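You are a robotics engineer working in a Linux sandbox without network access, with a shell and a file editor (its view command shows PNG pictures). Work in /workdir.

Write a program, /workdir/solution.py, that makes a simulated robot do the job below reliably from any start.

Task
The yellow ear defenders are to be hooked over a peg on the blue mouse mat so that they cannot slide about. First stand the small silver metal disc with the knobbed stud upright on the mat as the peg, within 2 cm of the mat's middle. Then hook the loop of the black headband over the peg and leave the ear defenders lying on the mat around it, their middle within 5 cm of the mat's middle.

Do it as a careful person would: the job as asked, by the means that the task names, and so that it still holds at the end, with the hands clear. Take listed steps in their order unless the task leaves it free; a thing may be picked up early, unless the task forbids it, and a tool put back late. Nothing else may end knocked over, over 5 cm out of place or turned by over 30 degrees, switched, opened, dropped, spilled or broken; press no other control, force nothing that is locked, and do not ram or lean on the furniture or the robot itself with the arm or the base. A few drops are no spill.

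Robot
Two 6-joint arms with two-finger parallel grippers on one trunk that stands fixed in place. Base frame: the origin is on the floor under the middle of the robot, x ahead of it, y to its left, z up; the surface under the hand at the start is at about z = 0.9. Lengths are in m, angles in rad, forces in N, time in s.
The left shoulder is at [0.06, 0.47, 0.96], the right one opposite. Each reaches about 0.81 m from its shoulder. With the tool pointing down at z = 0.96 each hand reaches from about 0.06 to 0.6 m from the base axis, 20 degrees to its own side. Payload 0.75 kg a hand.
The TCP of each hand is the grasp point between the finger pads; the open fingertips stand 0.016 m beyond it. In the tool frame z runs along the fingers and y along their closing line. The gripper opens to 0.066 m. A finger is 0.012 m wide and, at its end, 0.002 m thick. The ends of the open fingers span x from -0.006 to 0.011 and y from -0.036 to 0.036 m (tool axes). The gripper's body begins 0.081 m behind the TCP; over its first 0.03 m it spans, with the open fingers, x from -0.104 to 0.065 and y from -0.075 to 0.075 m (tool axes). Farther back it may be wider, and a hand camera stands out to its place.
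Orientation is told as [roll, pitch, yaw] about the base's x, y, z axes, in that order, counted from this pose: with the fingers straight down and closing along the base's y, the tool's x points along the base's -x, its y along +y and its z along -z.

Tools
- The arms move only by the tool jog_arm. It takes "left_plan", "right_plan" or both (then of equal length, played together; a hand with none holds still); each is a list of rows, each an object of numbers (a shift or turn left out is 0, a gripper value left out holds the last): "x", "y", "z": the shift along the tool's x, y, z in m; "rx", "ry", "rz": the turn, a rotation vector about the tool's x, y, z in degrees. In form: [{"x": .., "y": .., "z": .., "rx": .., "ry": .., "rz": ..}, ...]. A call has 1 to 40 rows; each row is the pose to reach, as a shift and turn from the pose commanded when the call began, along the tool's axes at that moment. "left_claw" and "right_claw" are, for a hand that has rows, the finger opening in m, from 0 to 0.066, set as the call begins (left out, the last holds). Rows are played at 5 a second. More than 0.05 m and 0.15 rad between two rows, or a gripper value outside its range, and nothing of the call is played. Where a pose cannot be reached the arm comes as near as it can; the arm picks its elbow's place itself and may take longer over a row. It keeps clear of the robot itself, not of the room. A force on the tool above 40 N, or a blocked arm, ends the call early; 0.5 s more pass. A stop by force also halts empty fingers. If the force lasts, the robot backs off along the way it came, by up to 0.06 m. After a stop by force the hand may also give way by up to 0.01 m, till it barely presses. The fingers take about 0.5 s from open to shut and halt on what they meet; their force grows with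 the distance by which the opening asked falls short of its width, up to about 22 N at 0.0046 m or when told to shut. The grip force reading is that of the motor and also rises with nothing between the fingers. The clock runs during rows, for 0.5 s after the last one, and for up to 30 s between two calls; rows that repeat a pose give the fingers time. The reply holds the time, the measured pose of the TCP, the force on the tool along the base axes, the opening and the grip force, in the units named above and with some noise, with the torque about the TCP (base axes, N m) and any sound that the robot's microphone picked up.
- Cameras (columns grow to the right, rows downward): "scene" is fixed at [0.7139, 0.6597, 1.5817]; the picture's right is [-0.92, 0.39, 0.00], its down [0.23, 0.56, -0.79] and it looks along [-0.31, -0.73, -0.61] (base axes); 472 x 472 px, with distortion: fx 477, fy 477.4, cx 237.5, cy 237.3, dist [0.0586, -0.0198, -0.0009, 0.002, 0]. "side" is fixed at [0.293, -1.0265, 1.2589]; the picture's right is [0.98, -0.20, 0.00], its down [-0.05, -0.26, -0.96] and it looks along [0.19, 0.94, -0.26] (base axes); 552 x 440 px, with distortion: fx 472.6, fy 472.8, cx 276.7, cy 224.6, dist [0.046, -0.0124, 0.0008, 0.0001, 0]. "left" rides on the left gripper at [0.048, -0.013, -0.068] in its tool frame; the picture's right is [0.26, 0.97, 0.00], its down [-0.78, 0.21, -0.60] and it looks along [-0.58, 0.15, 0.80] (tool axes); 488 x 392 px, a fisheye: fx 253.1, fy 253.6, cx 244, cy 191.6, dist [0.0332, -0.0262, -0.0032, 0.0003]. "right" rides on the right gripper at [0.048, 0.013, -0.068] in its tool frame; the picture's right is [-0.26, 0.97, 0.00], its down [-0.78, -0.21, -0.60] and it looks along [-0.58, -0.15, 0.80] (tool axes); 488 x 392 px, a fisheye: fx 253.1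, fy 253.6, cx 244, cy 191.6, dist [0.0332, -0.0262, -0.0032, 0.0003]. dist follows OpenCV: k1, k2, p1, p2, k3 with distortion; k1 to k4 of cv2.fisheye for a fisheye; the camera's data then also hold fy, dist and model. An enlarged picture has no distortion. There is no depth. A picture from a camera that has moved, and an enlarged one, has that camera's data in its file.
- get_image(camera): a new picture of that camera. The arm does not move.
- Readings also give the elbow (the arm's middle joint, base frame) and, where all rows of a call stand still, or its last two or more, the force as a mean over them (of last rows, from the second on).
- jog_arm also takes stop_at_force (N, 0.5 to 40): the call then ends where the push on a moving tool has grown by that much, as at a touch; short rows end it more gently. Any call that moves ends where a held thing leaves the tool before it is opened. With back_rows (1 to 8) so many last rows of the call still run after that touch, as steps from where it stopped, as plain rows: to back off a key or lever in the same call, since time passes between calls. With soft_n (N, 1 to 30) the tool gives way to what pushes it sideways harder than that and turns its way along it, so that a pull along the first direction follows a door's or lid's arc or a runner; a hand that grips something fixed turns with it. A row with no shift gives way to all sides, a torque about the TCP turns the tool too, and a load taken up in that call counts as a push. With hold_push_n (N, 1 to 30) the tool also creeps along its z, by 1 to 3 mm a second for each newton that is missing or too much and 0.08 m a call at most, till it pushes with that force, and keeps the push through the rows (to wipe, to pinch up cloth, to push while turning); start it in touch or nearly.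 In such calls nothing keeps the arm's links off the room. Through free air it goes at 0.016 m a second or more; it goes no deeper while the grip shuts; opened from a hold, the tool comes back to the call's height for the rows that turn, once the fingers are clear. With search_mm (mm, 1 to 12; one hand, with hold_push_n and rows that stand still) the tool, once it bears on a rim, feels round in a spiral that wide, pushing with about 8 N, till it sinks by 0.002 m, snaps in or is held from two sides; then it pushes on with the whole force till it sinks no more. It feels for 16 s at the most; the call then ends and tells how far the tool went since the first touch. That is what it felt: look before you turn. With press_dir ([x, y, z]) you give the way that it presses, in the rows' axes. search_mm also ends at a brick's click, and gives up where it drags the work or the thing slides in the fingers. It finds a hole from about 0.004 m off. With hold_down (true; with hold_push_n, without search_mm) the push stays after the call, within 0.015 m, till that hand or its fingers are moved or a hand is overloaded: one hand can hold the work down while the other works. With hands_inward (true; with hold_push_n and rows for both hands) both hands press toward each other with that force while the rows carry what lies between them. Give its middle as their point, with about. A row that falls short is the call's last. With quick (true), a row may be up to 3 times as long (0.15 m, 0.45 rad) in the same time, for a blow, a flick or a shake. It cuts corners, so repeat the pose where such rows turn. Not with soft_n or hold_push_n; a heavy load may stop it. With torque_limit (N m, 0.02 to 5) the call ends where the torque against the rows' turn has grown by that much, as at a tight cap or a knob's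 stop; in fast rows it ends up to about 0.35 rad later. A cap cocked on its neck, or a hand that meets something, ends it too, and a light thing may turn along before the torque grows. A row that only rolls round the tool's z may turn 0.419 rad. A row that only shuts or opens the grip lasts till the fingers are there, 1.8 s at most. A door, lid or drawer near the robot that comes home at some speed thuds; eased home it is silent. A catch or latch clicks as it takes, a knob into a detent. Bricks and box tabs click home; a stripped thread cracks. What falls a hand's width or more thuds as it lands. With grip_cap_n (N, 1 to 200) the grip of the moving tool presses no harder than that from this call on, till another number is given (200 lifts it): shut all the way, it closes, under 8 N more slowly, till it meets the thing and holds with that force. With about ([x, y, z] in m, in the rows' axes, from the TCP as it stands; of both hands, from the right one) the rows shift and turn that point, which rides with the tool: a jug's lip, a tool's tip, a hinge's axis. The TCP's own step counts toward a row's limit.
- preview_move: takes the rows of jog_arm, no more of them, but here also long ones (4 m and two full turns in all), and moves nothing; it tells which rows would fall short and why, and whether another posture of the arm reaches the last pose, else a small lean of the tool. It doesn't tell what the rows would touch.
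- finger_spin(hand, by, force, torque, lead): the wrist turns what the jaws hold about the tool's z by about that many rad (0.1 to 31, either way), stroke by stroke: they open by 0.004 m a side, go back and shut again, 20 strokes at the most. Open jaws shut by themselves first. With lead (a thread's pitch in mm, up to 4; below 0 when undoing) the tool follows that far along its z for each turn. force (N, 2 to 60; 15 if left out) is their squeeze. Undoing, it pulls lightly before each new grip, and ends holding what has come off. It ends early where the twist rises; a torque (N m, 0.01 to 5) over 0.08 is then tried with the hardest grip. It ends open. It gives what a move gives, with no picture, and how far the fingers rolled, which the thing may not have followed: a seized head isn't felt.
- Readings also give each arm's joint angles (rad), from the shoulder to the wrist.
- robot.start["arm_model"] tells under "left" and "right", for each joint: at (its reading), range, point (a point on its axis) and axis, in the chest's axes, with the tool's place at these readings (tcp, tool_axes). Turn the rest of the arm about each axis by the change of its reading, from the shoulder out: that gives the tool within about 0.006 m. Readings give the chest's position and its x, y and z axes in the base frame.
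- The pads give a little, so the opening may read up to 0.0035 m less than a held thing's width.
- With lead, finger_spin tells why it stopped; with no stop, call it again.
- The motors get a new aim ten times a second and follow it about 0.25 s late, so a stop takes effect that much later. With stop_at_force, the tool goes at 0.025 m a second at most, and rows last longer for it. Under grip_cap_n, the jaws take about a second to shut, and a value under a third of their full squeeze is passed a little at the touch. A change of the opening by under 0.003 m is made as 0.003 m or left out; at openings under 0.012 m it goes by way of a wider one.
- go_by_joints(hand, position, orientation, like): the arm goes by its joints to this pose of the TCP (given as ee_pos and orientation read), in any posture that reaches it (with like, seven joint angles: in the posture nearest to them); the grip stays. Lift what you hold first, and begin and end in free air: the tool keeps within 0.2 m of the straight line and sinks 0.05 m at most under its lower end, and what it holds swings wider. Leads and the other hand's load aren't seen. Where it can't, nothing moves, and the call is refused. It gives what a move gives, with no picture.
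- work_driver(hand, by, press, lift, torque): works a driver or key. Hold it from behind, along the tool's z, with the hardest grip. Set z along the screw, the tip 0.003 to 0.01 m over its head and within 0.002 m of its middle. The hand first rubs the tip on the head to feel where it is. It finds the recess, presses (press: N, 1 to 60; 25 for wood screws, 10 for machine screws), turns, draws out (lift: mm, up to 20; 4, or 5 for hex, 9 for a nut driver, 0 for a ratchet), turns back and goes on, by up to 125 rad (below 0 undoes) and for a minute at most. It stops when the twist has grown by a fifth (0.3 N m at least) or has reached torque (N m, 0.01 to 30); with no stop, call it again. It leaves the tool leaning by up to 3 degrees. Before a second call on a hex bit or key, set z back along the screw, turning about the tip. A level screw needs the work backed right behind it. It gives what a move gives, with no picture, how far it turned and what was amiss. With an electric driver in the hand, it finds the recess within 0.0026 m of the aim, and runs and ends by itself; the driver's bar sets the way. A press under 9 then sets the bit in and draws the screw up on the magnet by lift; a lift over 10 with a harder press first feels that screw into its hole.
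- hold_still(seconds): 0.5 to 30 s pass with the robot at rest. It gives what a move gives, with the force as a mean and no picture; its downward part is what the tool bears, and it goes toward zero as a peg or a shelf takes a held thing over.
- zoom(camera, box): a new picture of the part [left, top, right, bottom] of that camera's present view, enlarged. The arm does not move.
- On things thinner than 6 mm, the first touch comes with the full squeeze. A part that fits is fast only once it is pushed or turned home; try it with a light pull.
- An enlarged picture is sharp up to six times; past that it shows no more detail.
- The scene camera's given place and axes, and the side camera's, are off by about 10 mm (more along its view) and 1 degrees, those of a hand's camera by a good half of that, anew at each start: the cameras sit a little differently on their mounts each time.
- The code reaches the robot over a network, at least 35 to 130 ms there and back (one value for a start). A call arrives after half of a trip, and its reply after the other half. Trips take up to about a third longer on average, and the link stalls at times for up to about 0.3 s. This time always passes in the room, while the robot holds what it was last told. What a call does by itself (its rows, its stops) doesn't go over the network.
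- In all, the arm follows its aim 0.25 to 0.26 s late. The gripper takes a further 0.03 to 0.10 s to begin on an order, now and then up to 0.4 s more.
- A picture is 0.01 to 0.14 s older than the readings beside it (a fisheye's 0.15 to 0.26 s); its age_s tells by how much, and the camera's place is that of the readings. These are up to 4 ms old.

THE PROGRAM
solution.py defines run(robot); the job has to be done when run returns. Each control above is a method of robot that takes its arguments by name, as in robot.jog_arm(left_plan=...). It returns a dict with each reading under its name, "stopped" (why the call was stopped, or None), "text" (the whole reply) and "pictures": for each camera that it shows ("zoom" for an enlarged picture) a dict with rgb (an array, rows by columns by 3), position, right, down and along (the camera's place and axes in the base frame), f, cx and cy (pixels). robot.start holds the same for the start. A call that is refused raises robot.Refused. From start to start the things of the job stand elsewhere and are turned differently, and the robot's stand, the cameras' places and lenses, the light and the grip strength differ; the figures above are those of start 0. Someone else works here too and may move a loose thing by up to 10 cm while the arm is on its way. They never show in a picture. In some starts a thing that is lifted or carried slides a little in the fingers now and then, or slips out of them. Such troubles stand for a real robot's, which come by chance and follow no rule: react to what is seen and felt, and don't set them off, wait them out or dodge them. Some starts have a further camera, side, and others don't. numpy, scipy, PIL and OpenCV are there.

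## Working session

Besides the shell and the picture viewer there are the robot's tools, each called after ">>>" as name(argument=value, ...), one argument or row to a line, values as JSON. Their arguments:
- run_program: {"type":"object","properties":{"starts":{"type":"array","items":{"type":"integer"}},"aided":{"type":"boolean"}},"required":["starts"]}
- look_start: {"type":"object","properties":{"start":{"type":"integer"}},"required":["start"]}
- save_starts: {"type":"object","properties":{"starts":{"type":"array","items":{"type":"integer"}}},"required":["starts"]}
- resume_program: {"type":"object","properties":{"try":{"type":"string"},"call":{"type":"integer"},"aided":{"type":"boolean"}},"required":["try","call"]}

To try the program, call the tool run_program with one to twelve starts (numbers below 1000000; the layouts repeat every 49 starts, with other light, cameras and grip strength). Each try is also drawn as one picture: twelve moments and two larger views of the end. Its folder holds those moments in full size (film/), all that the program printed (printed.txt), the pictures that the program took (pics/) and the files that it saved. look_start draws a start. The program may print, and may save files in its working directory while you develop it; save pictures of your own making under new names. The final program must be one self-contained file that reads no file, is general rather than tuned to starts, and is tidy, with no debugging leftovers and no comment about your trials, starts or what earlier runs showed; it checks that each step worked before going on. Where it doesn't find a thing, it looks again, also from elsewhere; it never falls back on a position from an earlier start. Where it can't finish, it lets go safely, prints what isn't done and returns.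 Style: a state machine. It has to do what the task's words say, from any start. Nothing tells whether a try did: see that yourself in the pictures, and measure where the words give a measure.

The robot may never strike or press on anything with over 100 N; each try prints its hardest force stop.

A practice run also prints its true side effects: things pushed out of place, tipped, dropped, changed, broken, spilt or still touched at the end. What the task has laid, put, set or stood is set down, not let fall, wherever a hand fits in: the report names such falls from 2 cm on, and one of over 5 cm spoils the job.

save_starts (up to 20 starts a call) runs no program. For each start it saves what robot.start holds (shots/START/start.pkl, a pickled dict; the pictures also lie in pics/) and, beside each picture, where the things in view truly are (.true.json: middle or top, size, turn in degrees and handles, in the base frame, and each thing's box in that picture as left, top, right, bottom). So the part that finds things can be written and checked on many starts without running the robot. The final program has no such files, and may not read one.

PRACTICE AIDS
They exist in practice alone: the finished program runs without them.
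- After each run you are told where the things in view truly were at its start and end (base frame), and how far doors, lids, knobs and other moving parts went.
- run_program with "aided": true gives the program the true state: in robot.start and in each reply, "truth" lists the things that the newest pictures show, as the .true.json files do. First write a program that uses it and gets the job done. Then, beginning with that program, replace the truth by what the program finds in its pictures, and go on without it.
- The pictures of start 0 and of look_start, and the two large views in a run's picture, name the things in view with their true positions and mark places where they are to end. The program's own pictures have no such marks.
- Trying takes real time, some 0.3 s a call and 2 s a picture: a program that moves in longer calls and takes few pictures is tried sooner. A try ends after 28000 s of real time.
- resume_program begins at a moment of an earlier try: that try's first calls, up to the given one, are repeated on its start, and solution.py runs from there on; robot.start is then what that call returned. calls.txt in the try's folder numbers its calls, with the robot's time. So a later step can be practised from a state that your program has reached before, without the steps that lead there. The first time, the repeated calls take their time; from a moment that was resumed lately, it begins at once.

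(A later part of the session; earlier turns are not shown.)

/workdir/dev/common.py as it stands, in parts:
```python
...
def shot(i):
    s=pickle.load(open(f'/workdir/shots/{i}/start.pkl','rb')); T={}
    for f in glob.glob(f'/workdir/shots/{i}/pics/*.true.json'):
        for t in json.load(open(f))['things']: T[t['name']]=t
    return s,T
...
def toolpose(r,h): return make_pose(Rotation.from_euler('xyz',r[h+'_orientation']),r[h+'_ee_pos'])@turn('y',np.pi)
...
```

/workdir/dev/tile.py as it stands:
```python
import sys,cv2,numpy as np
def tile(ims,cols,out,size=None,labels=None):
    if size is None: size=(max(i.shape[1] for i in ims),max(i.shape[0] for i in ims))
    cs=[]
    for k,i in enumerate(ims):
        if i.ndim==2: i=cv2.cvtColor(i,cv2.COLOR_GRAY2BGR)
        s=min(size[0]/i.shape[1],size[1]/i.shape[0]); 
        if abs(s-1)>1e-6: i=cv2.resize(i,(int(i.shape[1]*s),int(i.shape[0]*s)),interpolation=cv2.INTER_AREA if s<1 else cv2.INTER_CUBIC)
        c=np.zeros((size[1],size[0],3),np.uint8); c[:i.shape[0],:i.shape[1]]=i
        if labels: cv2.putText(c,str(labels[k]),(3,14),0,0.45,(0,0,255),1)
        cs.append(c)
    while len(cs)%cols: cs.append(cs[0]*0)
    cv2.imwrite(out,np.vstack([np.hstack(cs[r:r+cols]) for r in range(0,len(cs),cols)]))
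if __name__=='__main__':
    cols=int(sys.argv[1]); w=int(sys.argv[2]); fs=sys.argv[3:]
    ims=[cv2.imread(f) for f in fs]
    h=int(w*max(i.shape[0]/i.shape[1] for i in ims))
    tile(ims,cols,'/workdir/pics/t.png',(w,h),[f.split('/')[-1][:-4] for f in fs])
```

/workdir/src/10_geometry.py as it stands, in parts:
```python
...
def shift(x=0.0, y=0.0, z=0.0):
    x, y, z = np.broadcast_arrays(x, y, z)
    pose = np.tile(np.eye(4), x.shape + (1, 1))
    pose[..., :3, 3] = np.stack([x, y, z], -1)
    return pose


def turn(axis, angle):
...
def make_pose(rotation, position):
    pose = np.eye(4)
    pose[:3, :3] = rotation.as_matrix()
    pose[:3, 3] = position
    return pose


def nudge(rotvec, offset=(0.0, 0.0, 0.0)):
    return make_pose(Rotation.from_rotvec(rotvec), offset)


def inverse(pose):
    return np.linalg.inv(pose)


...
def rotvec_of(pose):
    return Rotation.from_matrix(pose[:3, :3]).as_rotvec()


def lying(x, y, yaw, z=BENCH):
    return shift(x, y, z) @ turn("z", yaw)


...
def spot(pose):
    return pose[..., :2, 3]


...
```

View /workdir/start0/pics/000_scene.png

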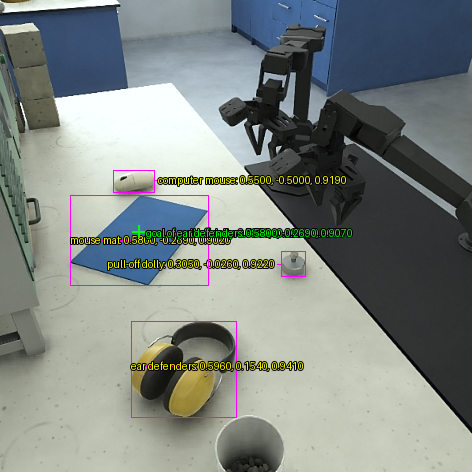

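```bash
cd /workdir && cat shots/0/pics/*scene*.true.json | head -c 5000; echo; python3 -c "
import pickle,pprint
s=pickle.load(open('shots/0/start.pkl','rb'))
pprint.pprint({k:v for k,v in s.items() if k not in('pictures',)},width=200,compact=True)
"; cat dev/fing2.py | head -70
```

```text
{"time_s": 0.0, "things": [{"name": "pull-off dolly", "centre": [0.305, -0.026, 0.922], "size": [0.05, 0.05, 0.044], "yaw": -17.0, "tilt": 0, "foot_top_z": [0.9, 0.944], "box": [281, 251, 305, 276]}, {"name": "mouse mat", "centre": [0.58, -0.269, 0.902], "size": [0.3, 0.2, 0.004], "yaw": -134.0, "tilt": 0, "foot_top_z": [0.9, 0.904], "box": [70, 195, 208, 285]}, {"name": "ear defenders", "centre": [0.596, 0.154, 0.941], "size": [0.126, 0.191, 0.082], "yaw": 127.0, "tilt": 0, "foot_top_z": [0.9, 0.982], "handles": [[0.524, 0.1, 0.917]], "box": [131, 321, 236, 417]}, {"name": "analyser bench front third drawer", "centre": [0.419, -0.19, 0.768], "handles": [[0.218, -0.19, 0.799]], "moves": "slides", "axis": [-1.0, 0.0, 0.0], "now": 0.0, "shut_open": [0.0, 0.38]}, {"name": "computer mouse", "centre": [0.55, -0.5, 0.919], "size": [0.063, 0.112, 0.038], "yaw": -90.0, "tilt": 0, "foot_top_z": [0.9, 0.938], "box": [113, 170, 154, 192]}]}
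{'arm_model': {'left': {'at': [1.0821, 0.55641, 0.0, 0.63931, 0.00087, 1.96053, 1.08088],
                        'axis': [[0.0, 0.0, -1.0], [0.883, 0.4694, 0.0], [0.0, 0.0, 0.0], [0.883, 0.4694, 0.0], [-0.4368, 0.8216, -0.3664], [0.8831, 0.4692, -0.0008], [0.0075, -0.0125, 0.9999]],
                        'point': [[0.06, 0.47, -0.0481], [0.06, 0.47, 0.0], [0.06, 0.47, 0.0], [0.1581, 0.2855, 0.2233], [0.2455, 0.1211, 0.2966], [0.2891, 0.039, 0.3332], [0.2884, 0.0403, 0.2285]],
                        'range': [[-3.05433, 3.05433], [-1.81514, 1.22173], [0.0, 0.0], [0.03491, 3.10669], [-3.05433, 3.05433], [-1.8326, 2.19911], [-3.05433, 3.05433]],
                        'slides': [False, False, False, False, False, False, False],
                        'tcp': [0.2877, 0.0415, 0.1335],
                        'tool_axes': [[-1.0, 0.0008, 0.0067], [0.0009, 0.9999, 0.0125], [-0.0067, 0.0125, -0.9999]]},
               'right': {'at': [0.86307, 0.03944, 0.0, 1.40394, 0.00227, 1.7099, 0.86097],
                         'axis': [[0.0, 0.0, 1.0], [-0.7598, 0.6501, 0.0], [0.0, 0.0, 0.0], [-0.7598, 0.6501, 0.0], [0.6448, 0.7537, 0.1272], [-0.76, 0.6499, 0.0022], [-0.0092, -0.0074, -0.9999]],
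                         'point': [[0.06, -0.47, -0.048], [0.06, -0.47, 0.0], [0.06, -0.47, 0.0], [0.1064, -0.4158, 0.2974], [0.2353, -0.2651, 0.3229], [0.2998, -0.1897, 0.3356],
                                   [0.2989, -0.1905, 0.2308]],
                         'range': [[-3.05433, 3.05433], [-1.81514, 1.22173], [0.0, 0.0], [0.03491, 3.10669], [-3.05433, 3.05433], [-1.8326, 2.19911], [-3.05433, 3.05433]],
                         'slides': [False, False, False, False, False, False, False],
                         'tcp': [0.298, -0.1912, 0.1358],
                         'tool_axes': [[-1.0, -0.0016, 0.0085], [-0.0016, 1.0, -0.0074], [-0.0084, -0.0074, -0.9999]]}},
 'chest axes': [[1.0, -0.0002, 0.0], [0.0002, 1.0, 0.0], [0.0, 0.0, 1.0]],
 'chest position': [0.0001, -0.0001, 0.9601],
 'left_ee_pos': [0.2876, 0.0412, 1.0936],
 'left_elbow': [0.1581, 0.285, 1.183],
 'left_grip_width': 0.066,
 'left_gripper_force': 0.1,
 'left_joint angles': [1.082, 0.557, 0.0, 0.639, 0.0, 1.96, 1.08],
 'left_orientation': [0.012, 0.007, -0.002],
 'left_wrist_force': [-1.0, 1.7, -1.0],
 'left_wrist_torque': [-0.02, -0.01, -0.05],
 'right_ee_pos': [0.2979, -0.1912, 1.0957],
 'right_elbow': [0.106, -0.4161, 1.2571],
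 'right_grip_width': 0.066,
 'right_gripper_force': 0.0,
 'right_joint angles': [0.864, 0.04, 0.0, 1.403, 0.002, 1.71, 0.86],
 'right_orientation': [-0.008, 0.009, 0.002],
 'right_wrist_force': [1.4, 0.6, 0.0],
 'right_wrist_torque': [-0.01, 0.0, 0.03],
 'stopped': None,
 'text': 'time: 0.0\n'
         'left_ee_pos: [0.2876, 0.0412, 1.0936]\n'
         'left_orientation: [0.012, 0.007, -0.002]\n'
         'left_wrist_force: [-1.0, 1.7, -1.0]\n'
         'left_wrist_torque: [-0.02, -0.01, -0.05]\n'
         'left_grip_width: 0.066\n'
         'left_gripper_force: 0.1\n'
         'left_joint angles: [1.082, 0.557, 0.0, 0.639, 0.0, 1.96, 1.08]\n'
         'left_elbow: [0.1581, 0.285, 1.183]\n'
         'right_ee_pos: [0.2979, -0.1912, 1.0957]\n'
         'right_orientation: [-0.008, 0.009, 0.002]\n'
         'right_wrist_force: [1.4, 0.6, 0.0]\n'
         'right_wrist_torque: [-0.01, 0.0, 0.03]\n'
         'right_grip_width: 0.066\n'
         'right_gripper_force: 0.0\n'
         'right_joint angles: [0.864, 0.04, 0.0, 1.403, 0.002, 1.71, 0.86]\n'
         'right_elbow: [0.106, -0.4161, 1.2571]\n'
         'chest position: [0.0001, -0.0001, 0.9601]\n'
         'chest axes: [[1.0, -0.0002, 0.0], [0.0002, 1.0, 0.0], [0.0, 0.0, 1.0]]',
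 'time': 0.0}
from common import *
from scipy.optimize import least_squares
from scipy.sparse import lil_matrix
# polylines in finger frame (x, outward, z)
G=np.array([[0.0141,0.0187,-0.018],[0.0073,0.002,0.018],[0.0073,0,0.018],[-0.0023,0,0.018],[-0.0153,0.0036,-0.018]])
def segs(G,w,n=(14,6,14)):
    P=[];T=[];S=[]
    for side in(-1,1):
        g=G.copy(); g[:,1]=side*(g[:,1]+w/2)
        for (a,b),m in zip(((0,1),(2,3),(3,4)),n):
            s=np.linspace(0.12,0.88,m)[:,None]; P.append(g[a]+s*(g[b]-g[a])); T.append(np.tile((g[b]-g[a])*1e-3,(m,1))); S+=[side]*m
    return np.vstack(P),np.vstack(T),np.array(S)
def edges(v,pose,G,w):
    P,T,S=segs(G,w); d=v.pixels(P+T,pose)-v.pixels(P,pose); d/=np.linalg.norm(d,axis=1)[:,None]
    return Edges(P,-S[:,None]*d[:,::-1]*[1,-1],np.full(len(P),BLACK))
data=[]
for i in range(40):
    s,_=shot(i)
    for h in('left','right'): data.append([(i,h),s['pictures'][h],toolpose(s,h),s[h+'_grip_width']])
for run in glob.glob('runs/005*'):
    for tag,r in walk(run):
        if tag=='open':
            h=list(r['pictures'])[0]
            if r[h+'_grip_width']>0.025: data.append([(int(run.split('start')[1]),h),r['pictures'][h],toolpose(r,h),r[h+'_grip_width']])
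V=[View(d[1]) for d in data]
for v in V: v.maps[BLACK]=-v.maps[PLAIN]*0.7
M={}
def coarse(v,tool,w):
    e=edges(v,tool,G,w); best=(-1e9,None); gx=np.arange(-0.014,0.0141,0.001)
    A=(inverse(tool)@v.pose)[:3,:3]; g=np.stack(np.meshgrid(gx,gx,np.arange(-0.024,0.03,0.003)),-1).reshape(-1,3)@A.T
    uv=v.pixels(e.points[None]+g[:,None],tool); m=v.maps[BLACK]
    sc=np.clip(look_up(m,uv-3*e.normals)-look_up(m,uv+3*e.normals),-0.2,0.8).mean(1)
    return np.r_[0,0,0,g[sc.argmax()]]
for d,v in zip(data,V):
    if d[0] not in M: M[d[0]]=coarse(v,d[2],d[3])
keys=list(M); cam0={d[0]:inverse(d[2])@v.pose for d,v in zip(data,V)}
def place(k,tool,m): c=shift(*cam0[k][:3,3]); return tool@c@nudge(m[:3],m[3:])@inverse(c)
def mk(g):
    G=np.array([[g[0],g[1],-0.018],[g[2],0.002+g[7],g[6]],[g[2],g[7],g[6]],[g[3],g[7],g[6]],[g[4],g[5],-0.018]]); return G
g=np.array([0.0141,0.0187,0.0073,-0.0023,-0.0153,0.0036,0.018,0])
for it,reach in enumerate((6,6,4,3,3,3)):
    obs=[]
    for d,v in zip(data,V):
        p=place(d[0],d[2],M[d[0]]); e=edges(v,p,mk(g),d[3]); uv=v.pixels(e.points,p); o,c=find_edges(v,uv,e,reach); obs.append((uv+o[:,None]*e.normals,e.normals,c))
    def res(x):
        G=mk(x[:8]); R=[]
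        for d,v,(t,n,c) in zip(data,V,obs):
            m=x[8+6*keys.index(d[0]):][:6]; R.append(((v.pixels(segs(G,d[3])[0],place(d[0],d[2],m))-t)*n).sum(1)*c)
        m=x[8:].reshape(-1,6)
        return np.r_[np.concatenate(R),(m[:,:3]/0.006*0.3).ravel(),(m[:,3:]/0.008*0.1).ravel(),x[7]*300]
    x0=np.r_[g,np.ravel([M[k] for k in keys])]; n=len(obs[0][2]); S=lil_matrix((len(res(x0)),len(x0))); S[:,:8]=1
    for j,d in enumerate(data): k=keys.index(d[0]); S[j*n:(j+1)*n,8+6*k:14+6*k]=1
    o=len(data)*n
    for k in range(len(keys)):
        for a in range(3): S[o+3*k+a,8+6*k+a]=1; S[o+3*len(keys)+3*k+a,11+6*k+a]=1
    r=least_squares(res,x0,jac_sparsity=S,loss='soft_l1',f_scale=0.5,x_scale=0.003,max_nfev=25); g=r.x[:8]; m=r.x[8:].reshape(-1,6); M=dict(zip(keys,m))
    print(reach,g*1000,np.median(np.abs(r.fun[:o])),np.percentile(np.abs(r.fun[:o]),90))
loc=np.array([-M[k][3:]@cam0[k][:3,:3] for k in keys])*1000
print('cam frame mean',loc.mean(0),'sd',loc.std(0),'max',np.abs(loc).max(0),'rot sd',m[:,:3].std(0)/DEG)
for k in keys:
    if k[0] in(3,14,30): print(k,-M[k][3:]*1000,-M[k][:3]/DEG)

pickle.dump((mk(g),M),open('dev/fing.pkl','wb'))
ims=[]
for j in (0,3,16,5,81,85):
    d,v=data[j],V[j]; p=place(d[0],d[2],M[d[0]]); ims.append(dots(bgr(d[1],0.6),v.pixels(segs(mk(g),d[3])[0],p),r=1))
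tile(ims,3,'pics/t.png')

print([(data[j][0],round(np.percentile(np.abs(r.fun[j*n:(j+1)*n]),80),2)) for j in range(len(data)) if np.percentile(np.abs(r.fun[j*n:(j+1)*n]),80)>0.4 or obs[j][2].mean()<0.9])
```

```bash
cd /workdir && python3 dev/tile.py 4 480 $(for i in 1 2 5 7 8 10 11 12 13 15 16 17; do ls shots/$i/pics/*scene*.png; done)
```

```text
(no output)
```

View /workdir/pics/t.png

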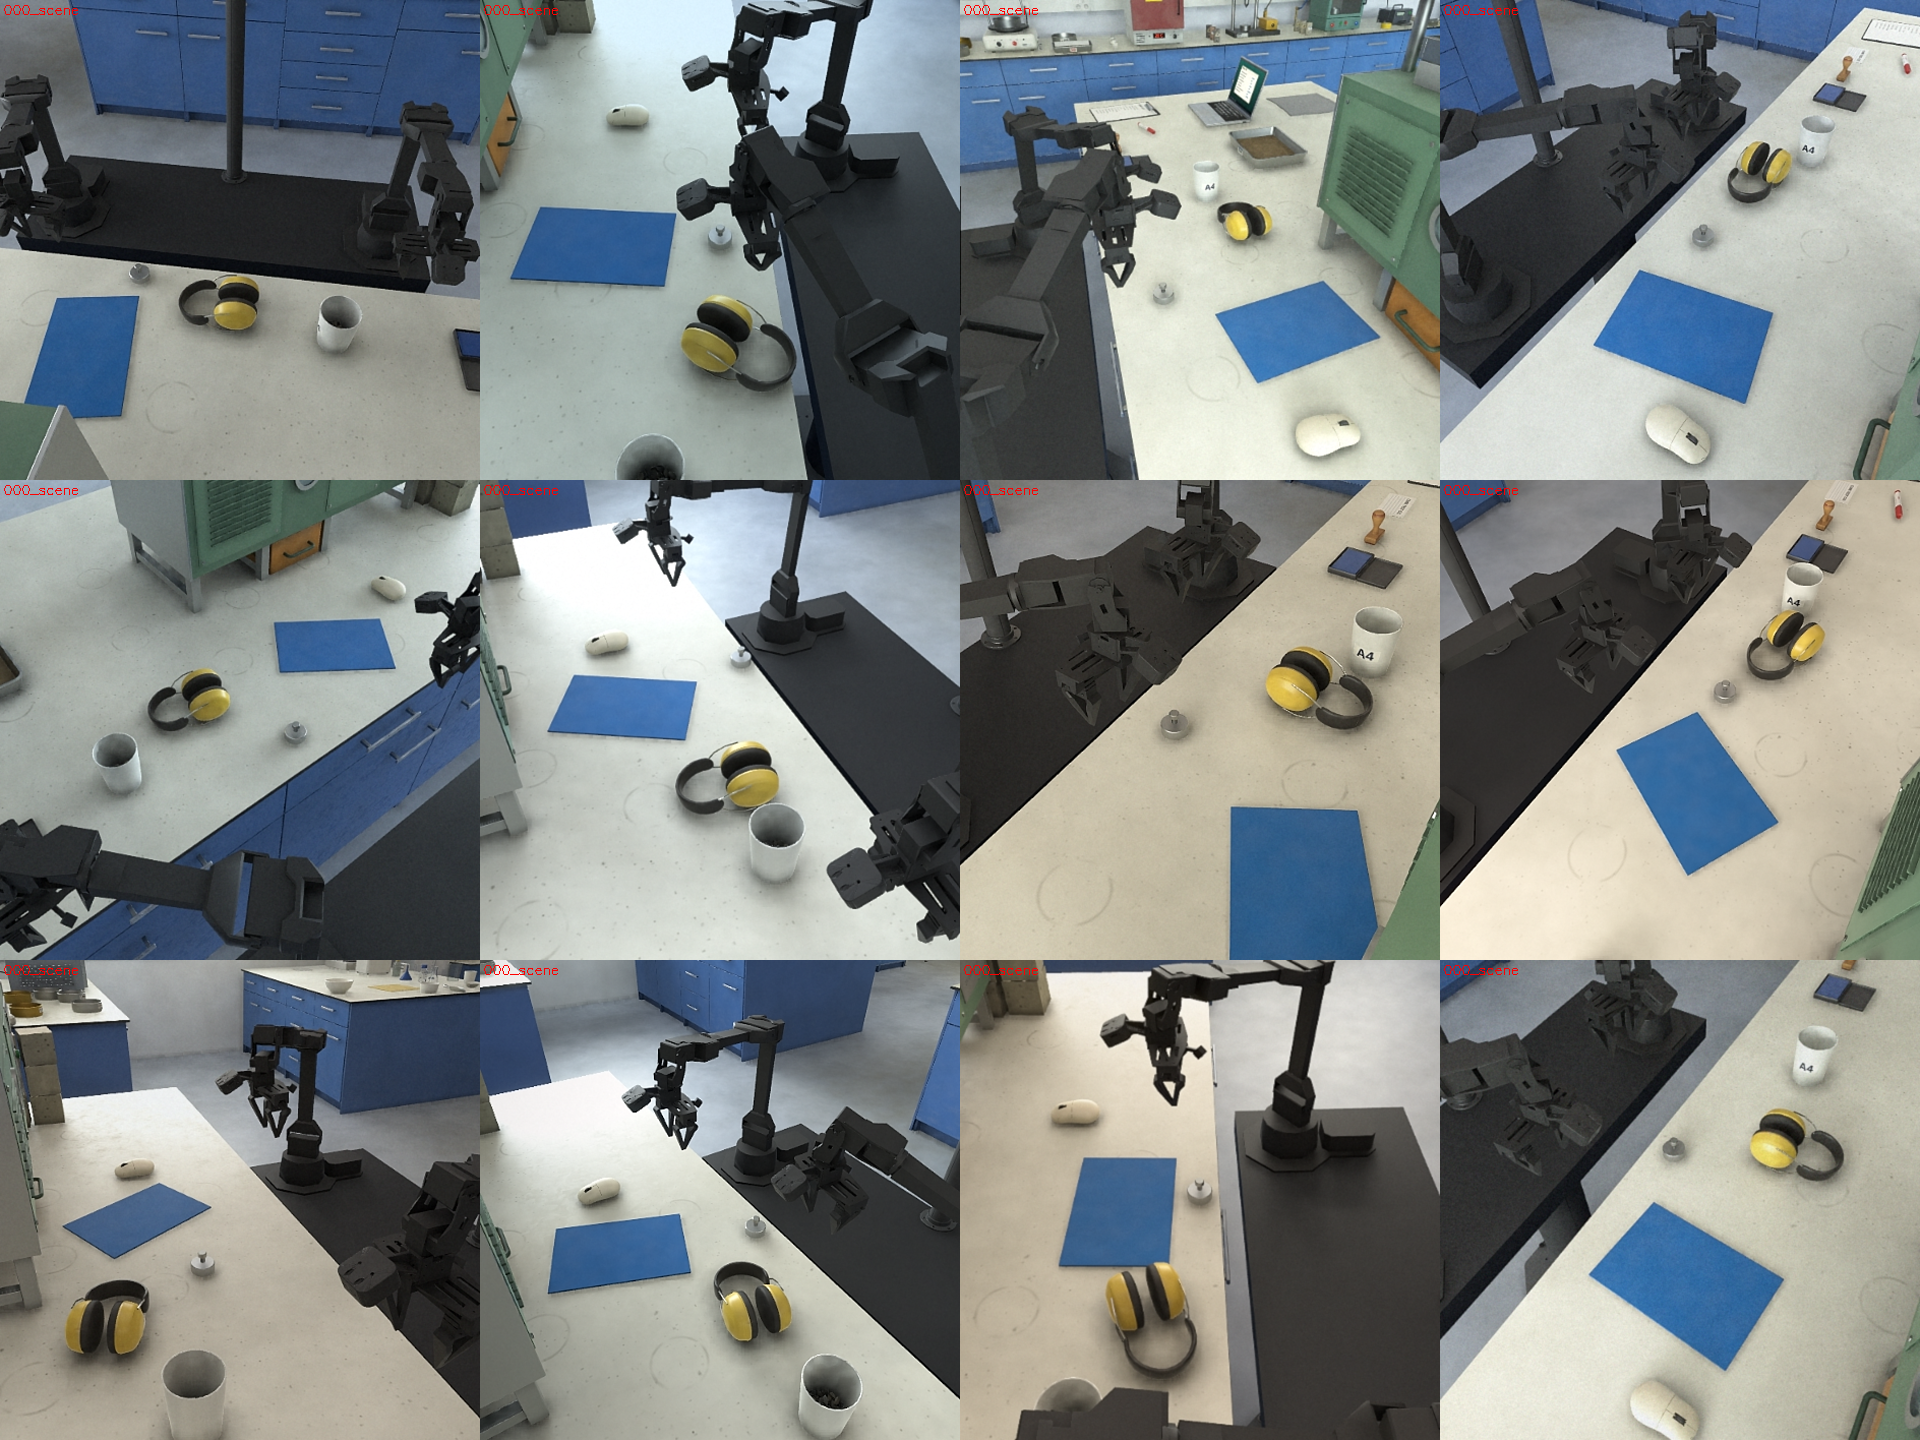

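```bash
cd /workdir && cat > src/50_arms.py <<'EOF'


# ---------------------------------------------------------------- the arms

SHOULDERS = {"left": np.array([0.06, 0.47, 0.96]), "right": np.array([0.06, -0.47, 0.96])}
UPPER_ARM, FOREARM, HAND_LENGTH = np.array([0.0595, 0.0, 0.3]), 0.3, 0.2
UPPER_LENGTH, UPPER_BEND = np.linalg.norm(UPPER_ARM), np.arctan2(UPPER_ARM[0], UPPER_ARM[2])
# The joint ranges that are used: inside the real ones, and off the stretched elbow and wrist.
JOINT_LOW = np.array([-2.0, -1.2, 0.42, -1.9, 0.2, -2.95])
JOINT_HIGH = np.array([2.0, 1.2, 2.7, 1.9, 2.15, 2.95])
WIDE_OPEN = 0.066


def link_poses(side, joints):
    """The poses of the elbow, the wrist and the tool."""
    q = np.moveaxis(joints, -1, 0)
    elbow = shift(*SHOULDERS[side]) @ turn("z", q[0]) @ turn("y", q[1]) @ shift(*UPPER_ARM) @ turn("y", q[2])
    wrist = elbow @ shift(z=FOREARM) @ turn("z", q[3]) @ turn("y", q[4])
    return elbow, wrist, wrist @ shift(z=HAND_LENGTH) @ turn("z", q[5])


def joints_for(side, tool):
    """The joint angles for tool poses; out of reach, the elbow comes out stretched."""
    x, y, z = np.moveaxis(tool[..., :3, 3] - HAND_LENGTH * tool[..., :3, 2] - SHOULDERS[side], -1, 0)
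    cosine = (x * x + y * y + z * z - UPPER_LENGTH ** 2 - FOREARM ** 2) / (2 * UPPER_LENGTH * FOREARM)
    fold = np.arccos(cosine.clip(-1, 1))
    swing = np.arctan2(y, x)
    lift = (np.arctan2(np.hypot(x, y), z) - UPPER_BEND
            - np.arctan2(FOREARM * np.sin(fold), UPPER_LENGTH + FOREARM * np.cos(fold)))
    elbow = fold + UPPER_BEND
    wrist = turn("y", -lift - elbow) @ turn("z", -swing) @ tool
    return np.stack([swing, lift, elbow, np.arctan2(wrist[..., 1, 2], wrist[..., 0, 2]),
                     np.arccos(wrist[..., 2, 2].clip(-1, 1)), np.arctan2(wrist[..., 2, 1], -wrist[..., 2, 0])], -1)


def slack(joints):
    """How far the joint that is nearest to an end of its range lies inside it."""
    return np.minimum(joints - JOINT_LOW, JOINT_HIGH - joints).min(-1)


def joint_lag(side, joints, rising):
    """By how much sag and friction keep each joint off its command, as it rises or falls."""
    reach = np.linalg.norm(spot(link_poses(side, joints)[2]) - SHOULDERS[side][:2])
    return np.where(rising, [-0.004, 0.014 * reach, 0.0, -0.004, -0.004, -0.004],
                    [0.004, 0.075 * reach, 0.012, 0.004, 0.004, 0.004])


def straight(start, end, step=0.03, angle=0.1):
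    """Poses along a straight line, turning the short way."""
    rotvec = rotvec_of(inverse(start) @ end)
    offset = end[:3, 3] - start[:3, 3]
    count = int(max(np.linalg.norm(offset) / step, np.linalg.norm(rotvec) / angle)) + 1
    return np.array([shift(*share * offset) @ start @ nudge(share * rotvec) for share in np.arange(1, count + 1) / count])


class Interrupted(Exception):
    """A move did not run to its end."""


class Arm:
    """One arm. Poses given to it are true ones: it allows for what the camera has shown of its errors."""

    def __init__(self, robot, readings, side):
        self.robot, self.readings, self.side = robot, readings, side
        self.aim = self.reading
        self.trim = np.zeros(6)
        self.rising = np.ones(6, bool)
        self.tilt = np.zeros(3)
        self.rise = 0.0

    @property
    def reading(self):
        rotation = Rotation.from_euler("xyz", self.readings[self.side + "_orientation"])
        return make_pose(rotation, self.readings[self.side + "_ee_pos"]) @ turn("y", np.pi)

    @property
    def opening(self):
        return self.readings[self.side + "_grip_width"]

    @property
    def pose(self):
        return shift(z=self.rise) @ self.reading @ self.skew(self.reading)

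    def skew(self, tool):
        """The hand's error in aim. It arises before the last joint, so it does not roll with the tool."""
        roll = turn("z", joints_for(self.side, tool)[..., 5])
        return inverse(roll) @ nudge(self.tilt) @ roll

    def call(self, name, **arguments):
        reply = getattr(self.robot, name)(**arguments)
        self.readings.update(reply)
        return reply

    def play(self, aims, opening=None, **options):
        """Sends commanded poses as rows."""
        for first in range(0, len(aims), 40):
            batch = aims[first:first + 40]
            steps = inverse(self.aim) @ batch
            rows = [dict(zip(("x", "y", "z", "rx", "ry", "rz"), map(float, np.r_[step[:3, 3], rotvec_of(step) / DEG])))
                    for step in steps]
            claw = {} if opening is None else {self.side + "_claw": float(opening)}
            stopped = self.call("jog_arm", **{self.side + "_plan": rows}, **claw, **options)["stopped"]
            self.aim = self.reading if stopped else batch[-1]
            if stopped:
                raise Interrupted(stopped)

    def follow(self, poses, opening=None, learn=True, **options):
        """Moves through poses, leading each joint's command by its lag."""
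        wanted = joints_for(self.side, shift(z=-self.rise) @ poses @ inverse(self.skew(poses)))
        last = start = joints_for(self.side, self.reading)
        aims = [self.aim]
        for joints in wanted:
            moving = np.abs(joints - last) > 0.0015
            self.rising = np.where(moving, joints > last, self.rising)
            last = np.where(moving, joints, last)
            command = joints - joint_lag(self.side, joints, self.rising) - self.trim
            aims.extend(straight(aims[-1], link_poses(self.side, command)[2], 0.048, 0.145))
        self.play(np.array(aims[1:] + aims[-1:]), opening, **options)
        if learn:
            reached = joints_for(self.side, self.reading)
            moved = np.abs(reached - start) > 0.003
            self.trim += np.where(moved, (reached - wanted[-1]).clip(-0.03, 0.03), 0.0)
EOF
cat > dev/rec.py <<'EOF'


import pickle as _pickle, time as _time
class Recorder:
    def __init__(s, robot):
        s._r = robot; s.start = robot.start; s.Refused = robot.Refused; s.log = [('start', dict(robot.start))]; s.truth = {}
        s._see(robot.start)
    def _see(s, rep):
        for t in rep.get('truth', []) or []: s.truth[t['name']] = t
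    def mark(s, *tag): s.log.append((tag, {}))
    def __getattr__(s, name):
        f = getattr(s._r, name)
        def g(**kw):
            try: rep = f(**kw)
            except s.Refused as e:
                s.log.append((('refused', name, kw, str(e)), {})); raise
            s.log.append((('call', name, kw), dict(rep))); s._see(rep); return rep
        return g
    def save(s): _pickle.dump(s.log, open('log.pkl', 'wb'))
def tpose(t): return lying(t['centre'][0], t['centre'][1], t['yaw'] * DEG, t['foot_top_z'][0])
EOF
cat > dev/build.sh <<'EOF'
#!/bin/bash
# build.sh [extra dev files]  -> solution.py
cd /workdir; cat src/*.py "$@" > solution.py; python3 -m py_compile solution.py && wc -l solution.py
EOF
chmod +x dev/build.sh
cat > dev/e5.py <<'EOF'

def run(robot):
    r=Recorder(robot); R=dict(r.start); rng=np.random.default_rng(int(abs(R['left_ee_pos'][0])*1e4))
    try:
        A={h:Arm(r,R,h) for h in SHOULDERS}
        def tool(h,rad,az,z,tilt,roll): 
            s=SHOULDERS[h]; return shift(s[0],s[1],z)@turn('z',az)@shift(rad)@turn('y',np.pi-tilt)@turn('z',roll)
        def go(a,p,tag,step=0.03):
            a.follow(straight(a.pose,p,step)); r.mark('moved',a.side,p,a.aim,a.trim.copy(),a.rising.copy(),tag)
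        for h,sg in(('left',-1),('right',1)):
            a=A[h]; p=tool(h,0.4,sg*0.3,1.15,0,0)
            a.call('go_by_joints',hand=h,position=[float(x) for x in p[:3,3]],orientation=[0.,0.,float(sg*0.3)]); a.aim=p
        for h,sg in(('right',1),('left',-1)):
            a=A[h]
            for rad,tilt in((0.4,0),(0.5,0),(0.55,0),(0.62,20),(0.68,35)):
                p=tool(h,rad,sg*rng.uniform(0.5,0.8),1.09,tilt*DEG,rng.uniform(-1,1)); 
                go(a,p@shift(z=-0.05),'far'); a.call('hold_still',seconds=1.0); r.mark('held',h)
                go(a,p,'down',0.015); go(a,p,'fix'); 
                for k in range(3):
                    q=shift(*rng.normal(0,0.006,3))@p; go(a,q,'small'); go(a,q,'fix')
                go(a,shift(z=0.05)@p,'up',0.015); go(a,shift(z=0.05)@p,'fix')
            go(a,tool(h,0.4,sg*0.3,1.15,0,0),'far')
    finally: r.save()
EOF
dev/build.sh dev/rec.py dev/e5.py; cd /workdir; python3 - <<'EOF'
import sys; sys.path.insert(0,'dev')
from common import *
for i in (0,5):
  s,T=shot(i)
  for h in SHOULDERS:
    q=joints_for(h,toolpose(s,h)); print(np.round(q,3),s[h+'_joint angles'],np.abs(link_poses(h,q)[2]-toolpose(s,h)).max())
EOF
```

```text
653 solution.py
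[-1.08  0.56  0.64 -0.    1.96 -1.08] [1.082, 0.557, 0.0, 0.639, 0.0, 1.96, 1.08] 1.8171228410857054e-16
[0.86 0.04 1.4  0.   1.71 0.86] [0.864, 0.04, 0.0, 1.403, 0.002, 1.71, 0.86] 2.220446049250313e-16
[-1.05  0.31  1.03 -0.    1.81 -1.05] [1.054, 0.312, 0.0, 1.033, 0.0, 1.81, 1.054] 1.7032816129747275e-16
[ 1.04  0.17  1.11 -0.    1.88  1.04] [1.042, 0.169, 0.0, 1.108, 0.0, 1.876, 1.04] 3.3306690738754696e-16
```

>>> run_program(
  starts=[10,15],
  aided=true,
)

```text
start 10: the program crashed; ended at 87 s after 57 calls; force stops 1, the hardest at 40 N; side effects: none; picture: runs/007_start10/film.png
truly, at the start (base frame, m): pull-off dolly middle [0.26, -0.307, 0.922], turned 26.0 degrees; mouse mat middle [0.569, -0.258, 0.902], turned 152.0 degrees; ear defenders middle [0.461, 0.063, 0.941], turned -101.0 degrees; computer mouse middle [0.55, -0.5, 0.919], turned -90.0 degrees; gravel cup middle [0.45, 0.245, 0.955], turned 0.0 degrees; ink pad middle [0.41, 0.7, 0.908], turned -90.0 degrees; rubber stamp middle [0.37, 0.85, 0.939], turned -90.0 degrees
truly, at the end (base frame, m): pull-off dolly middle [0.26, -0.307, 0.922], turned 26.0 degrees; mouse mat middle [0.61, -0.251, 0.902], turned 146.0 degrees; ear defenders middle [0.526, 0.012, 0.941], turned -95.0 degrees; gravel cup middle [0.45, 0.245, 0.955], turned 0.0 degrees; computer mouse middle [0.55, -0.5, 0.919], turned -90.0 degrees; ink pad middle [0.41, 0.7, 0.908], turned -90.0 degrees
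Traceback (most recent call last):
  File "solution.py", line 648, in run
    go(a,p,'down',0.015); go(a,p,'fix');
                          ~~^^^^^^^^^^^
  File "solution.py", line 639, in go
    a.follow(straight(a.pose,p,step)); r.mark('moved',a.side,p,a.aim,a.trim.copy(),a.rising.copy(),tag)
    ~~~~~~~~^^^^^^^^^^^^^^^^^^^^^^^^^
  File "solution.py", line 606, in follow
    self.play(np.array(aims[1:] + aims[-1:]), opening, **options)
    ~~~~~~~~~^^^^^^^^^^^^^^^^^^^^^^^^^^^^^^^^^^^^^^^^^^^^^^^^^^^^
  File "solution.py", line 593, in play
    raise Interrupted(stopped)
<run_path>.Interrupted: stopped in row 12 (right hand): the force on the tool passed its limit at 40 N (the readings are from after the stop); the commanded pose is now the measured one

start 15: the program crashed; ended at 68 s after 51 calls; force stops 1, the hardest at 48 N; side effects: mouse pad was pushed out of place; mouse pad is still touched; picture: runs/007_start15/film.png
truly, at the start (base frame, m): pull-off dolly middle [0.281, -0.171, 0.922], turned 138.0 degrees; mouse mat middle [0.583, -0.283, 0.902], turned 159.0 degrees; ear defenders middle [0.426, 0.002, 0.941], turned 165.0 degrees; computer mouse middle [0.55, -0.5, 0.919], turned -90.0 degrees; gravel cup middle [0.45, 0.247, 0.955], turned 0.0 degrees; analyser bench front third drawer middle [0.419, -0.19, 0.768], slid to 0.0 (shut 0.0, open 0.38)
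truly, at the end (base frame, m): pull-off dolly middle [0.281, -0.171, 0.922], turned 138.0 degrees; mouse mat middle [0.584, -0.291, 0.905], turned 148.0 degrees; ear defenders middle [0.426, 0.002, 0.941], turned 165.0 degrees; gravel cup middle [0.45, 0.247, 0.955], turned 0.0 degrees; computer mouse middle [0.55, -0.5, 0.919], turned -90.0 degrees; analyser bench front third drawer middle [0.419, -0.19, 0.768], slid to 0.0 (shut 0.0, open 0.38); particle analyser catch drawer middle [0.959, -0.382, 0.94], slid to 0.0 (shut 0.0, open 0.22); analyser bench front second drawer middle [0.419, 0.49, 0.768], slid to 0.0 (shut 0.0, open 0.38); ink pad middle [0.41, 0.7, 0.908], turned -90.0 degrees
truly, parts that move: analyser bench front third drawer slides from 0 (shut) to 380 (open) mm: 0 at the start, 0 to 0 on the way, 0 at the end; analyser bench front second drawer slides from 0 (shut) to 380 (open) mm: 0 at the start, 0 to 0 on the way, 0 at the end; particle analyser catch drawer slides from 0 (shut) to 220 (open) mm: 0 at the start, 0 to 0 on the way, 0 at the end
Traceback (most recent call last):
  File "solution.py", line 647, in run
    go(a,p@shift(z=-0.05),'far'); a.call('hold_still',seconds=1.0); r.mark('held',h)
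    ~~^^^^^^^^^^^^^^^^^^^^^^^^^^
  File "solution.py", line 639, in go
    a.follow(straight(a.pose,p,step)); r.mark('moved',a.side,p,a.aim,a.trim.copy(),a.rising.copy(),tag)
    ~~~~~~~~^^^^^^^^^^^^^^^^^^^^^^^^^
  File "solution.py", line 606, in follow
    self.play(np.array(aims[1:] + aims[-1:]), opening, **options)
    ~~~~~~~~~^^^^^^^^^^^^^^^^^^^^^^^^^^^^^^^^^^^^^^^^^^^^^^^^^^^^
  File "solution.py", line 593, in play
    raise Interrupted(stopped)
<run_path>.Interrupted: stopped in row 10 (right hand): the force on the tool passed its limit at 48 N (the readings are from after the stop); the commanded pose is now the measured one
```

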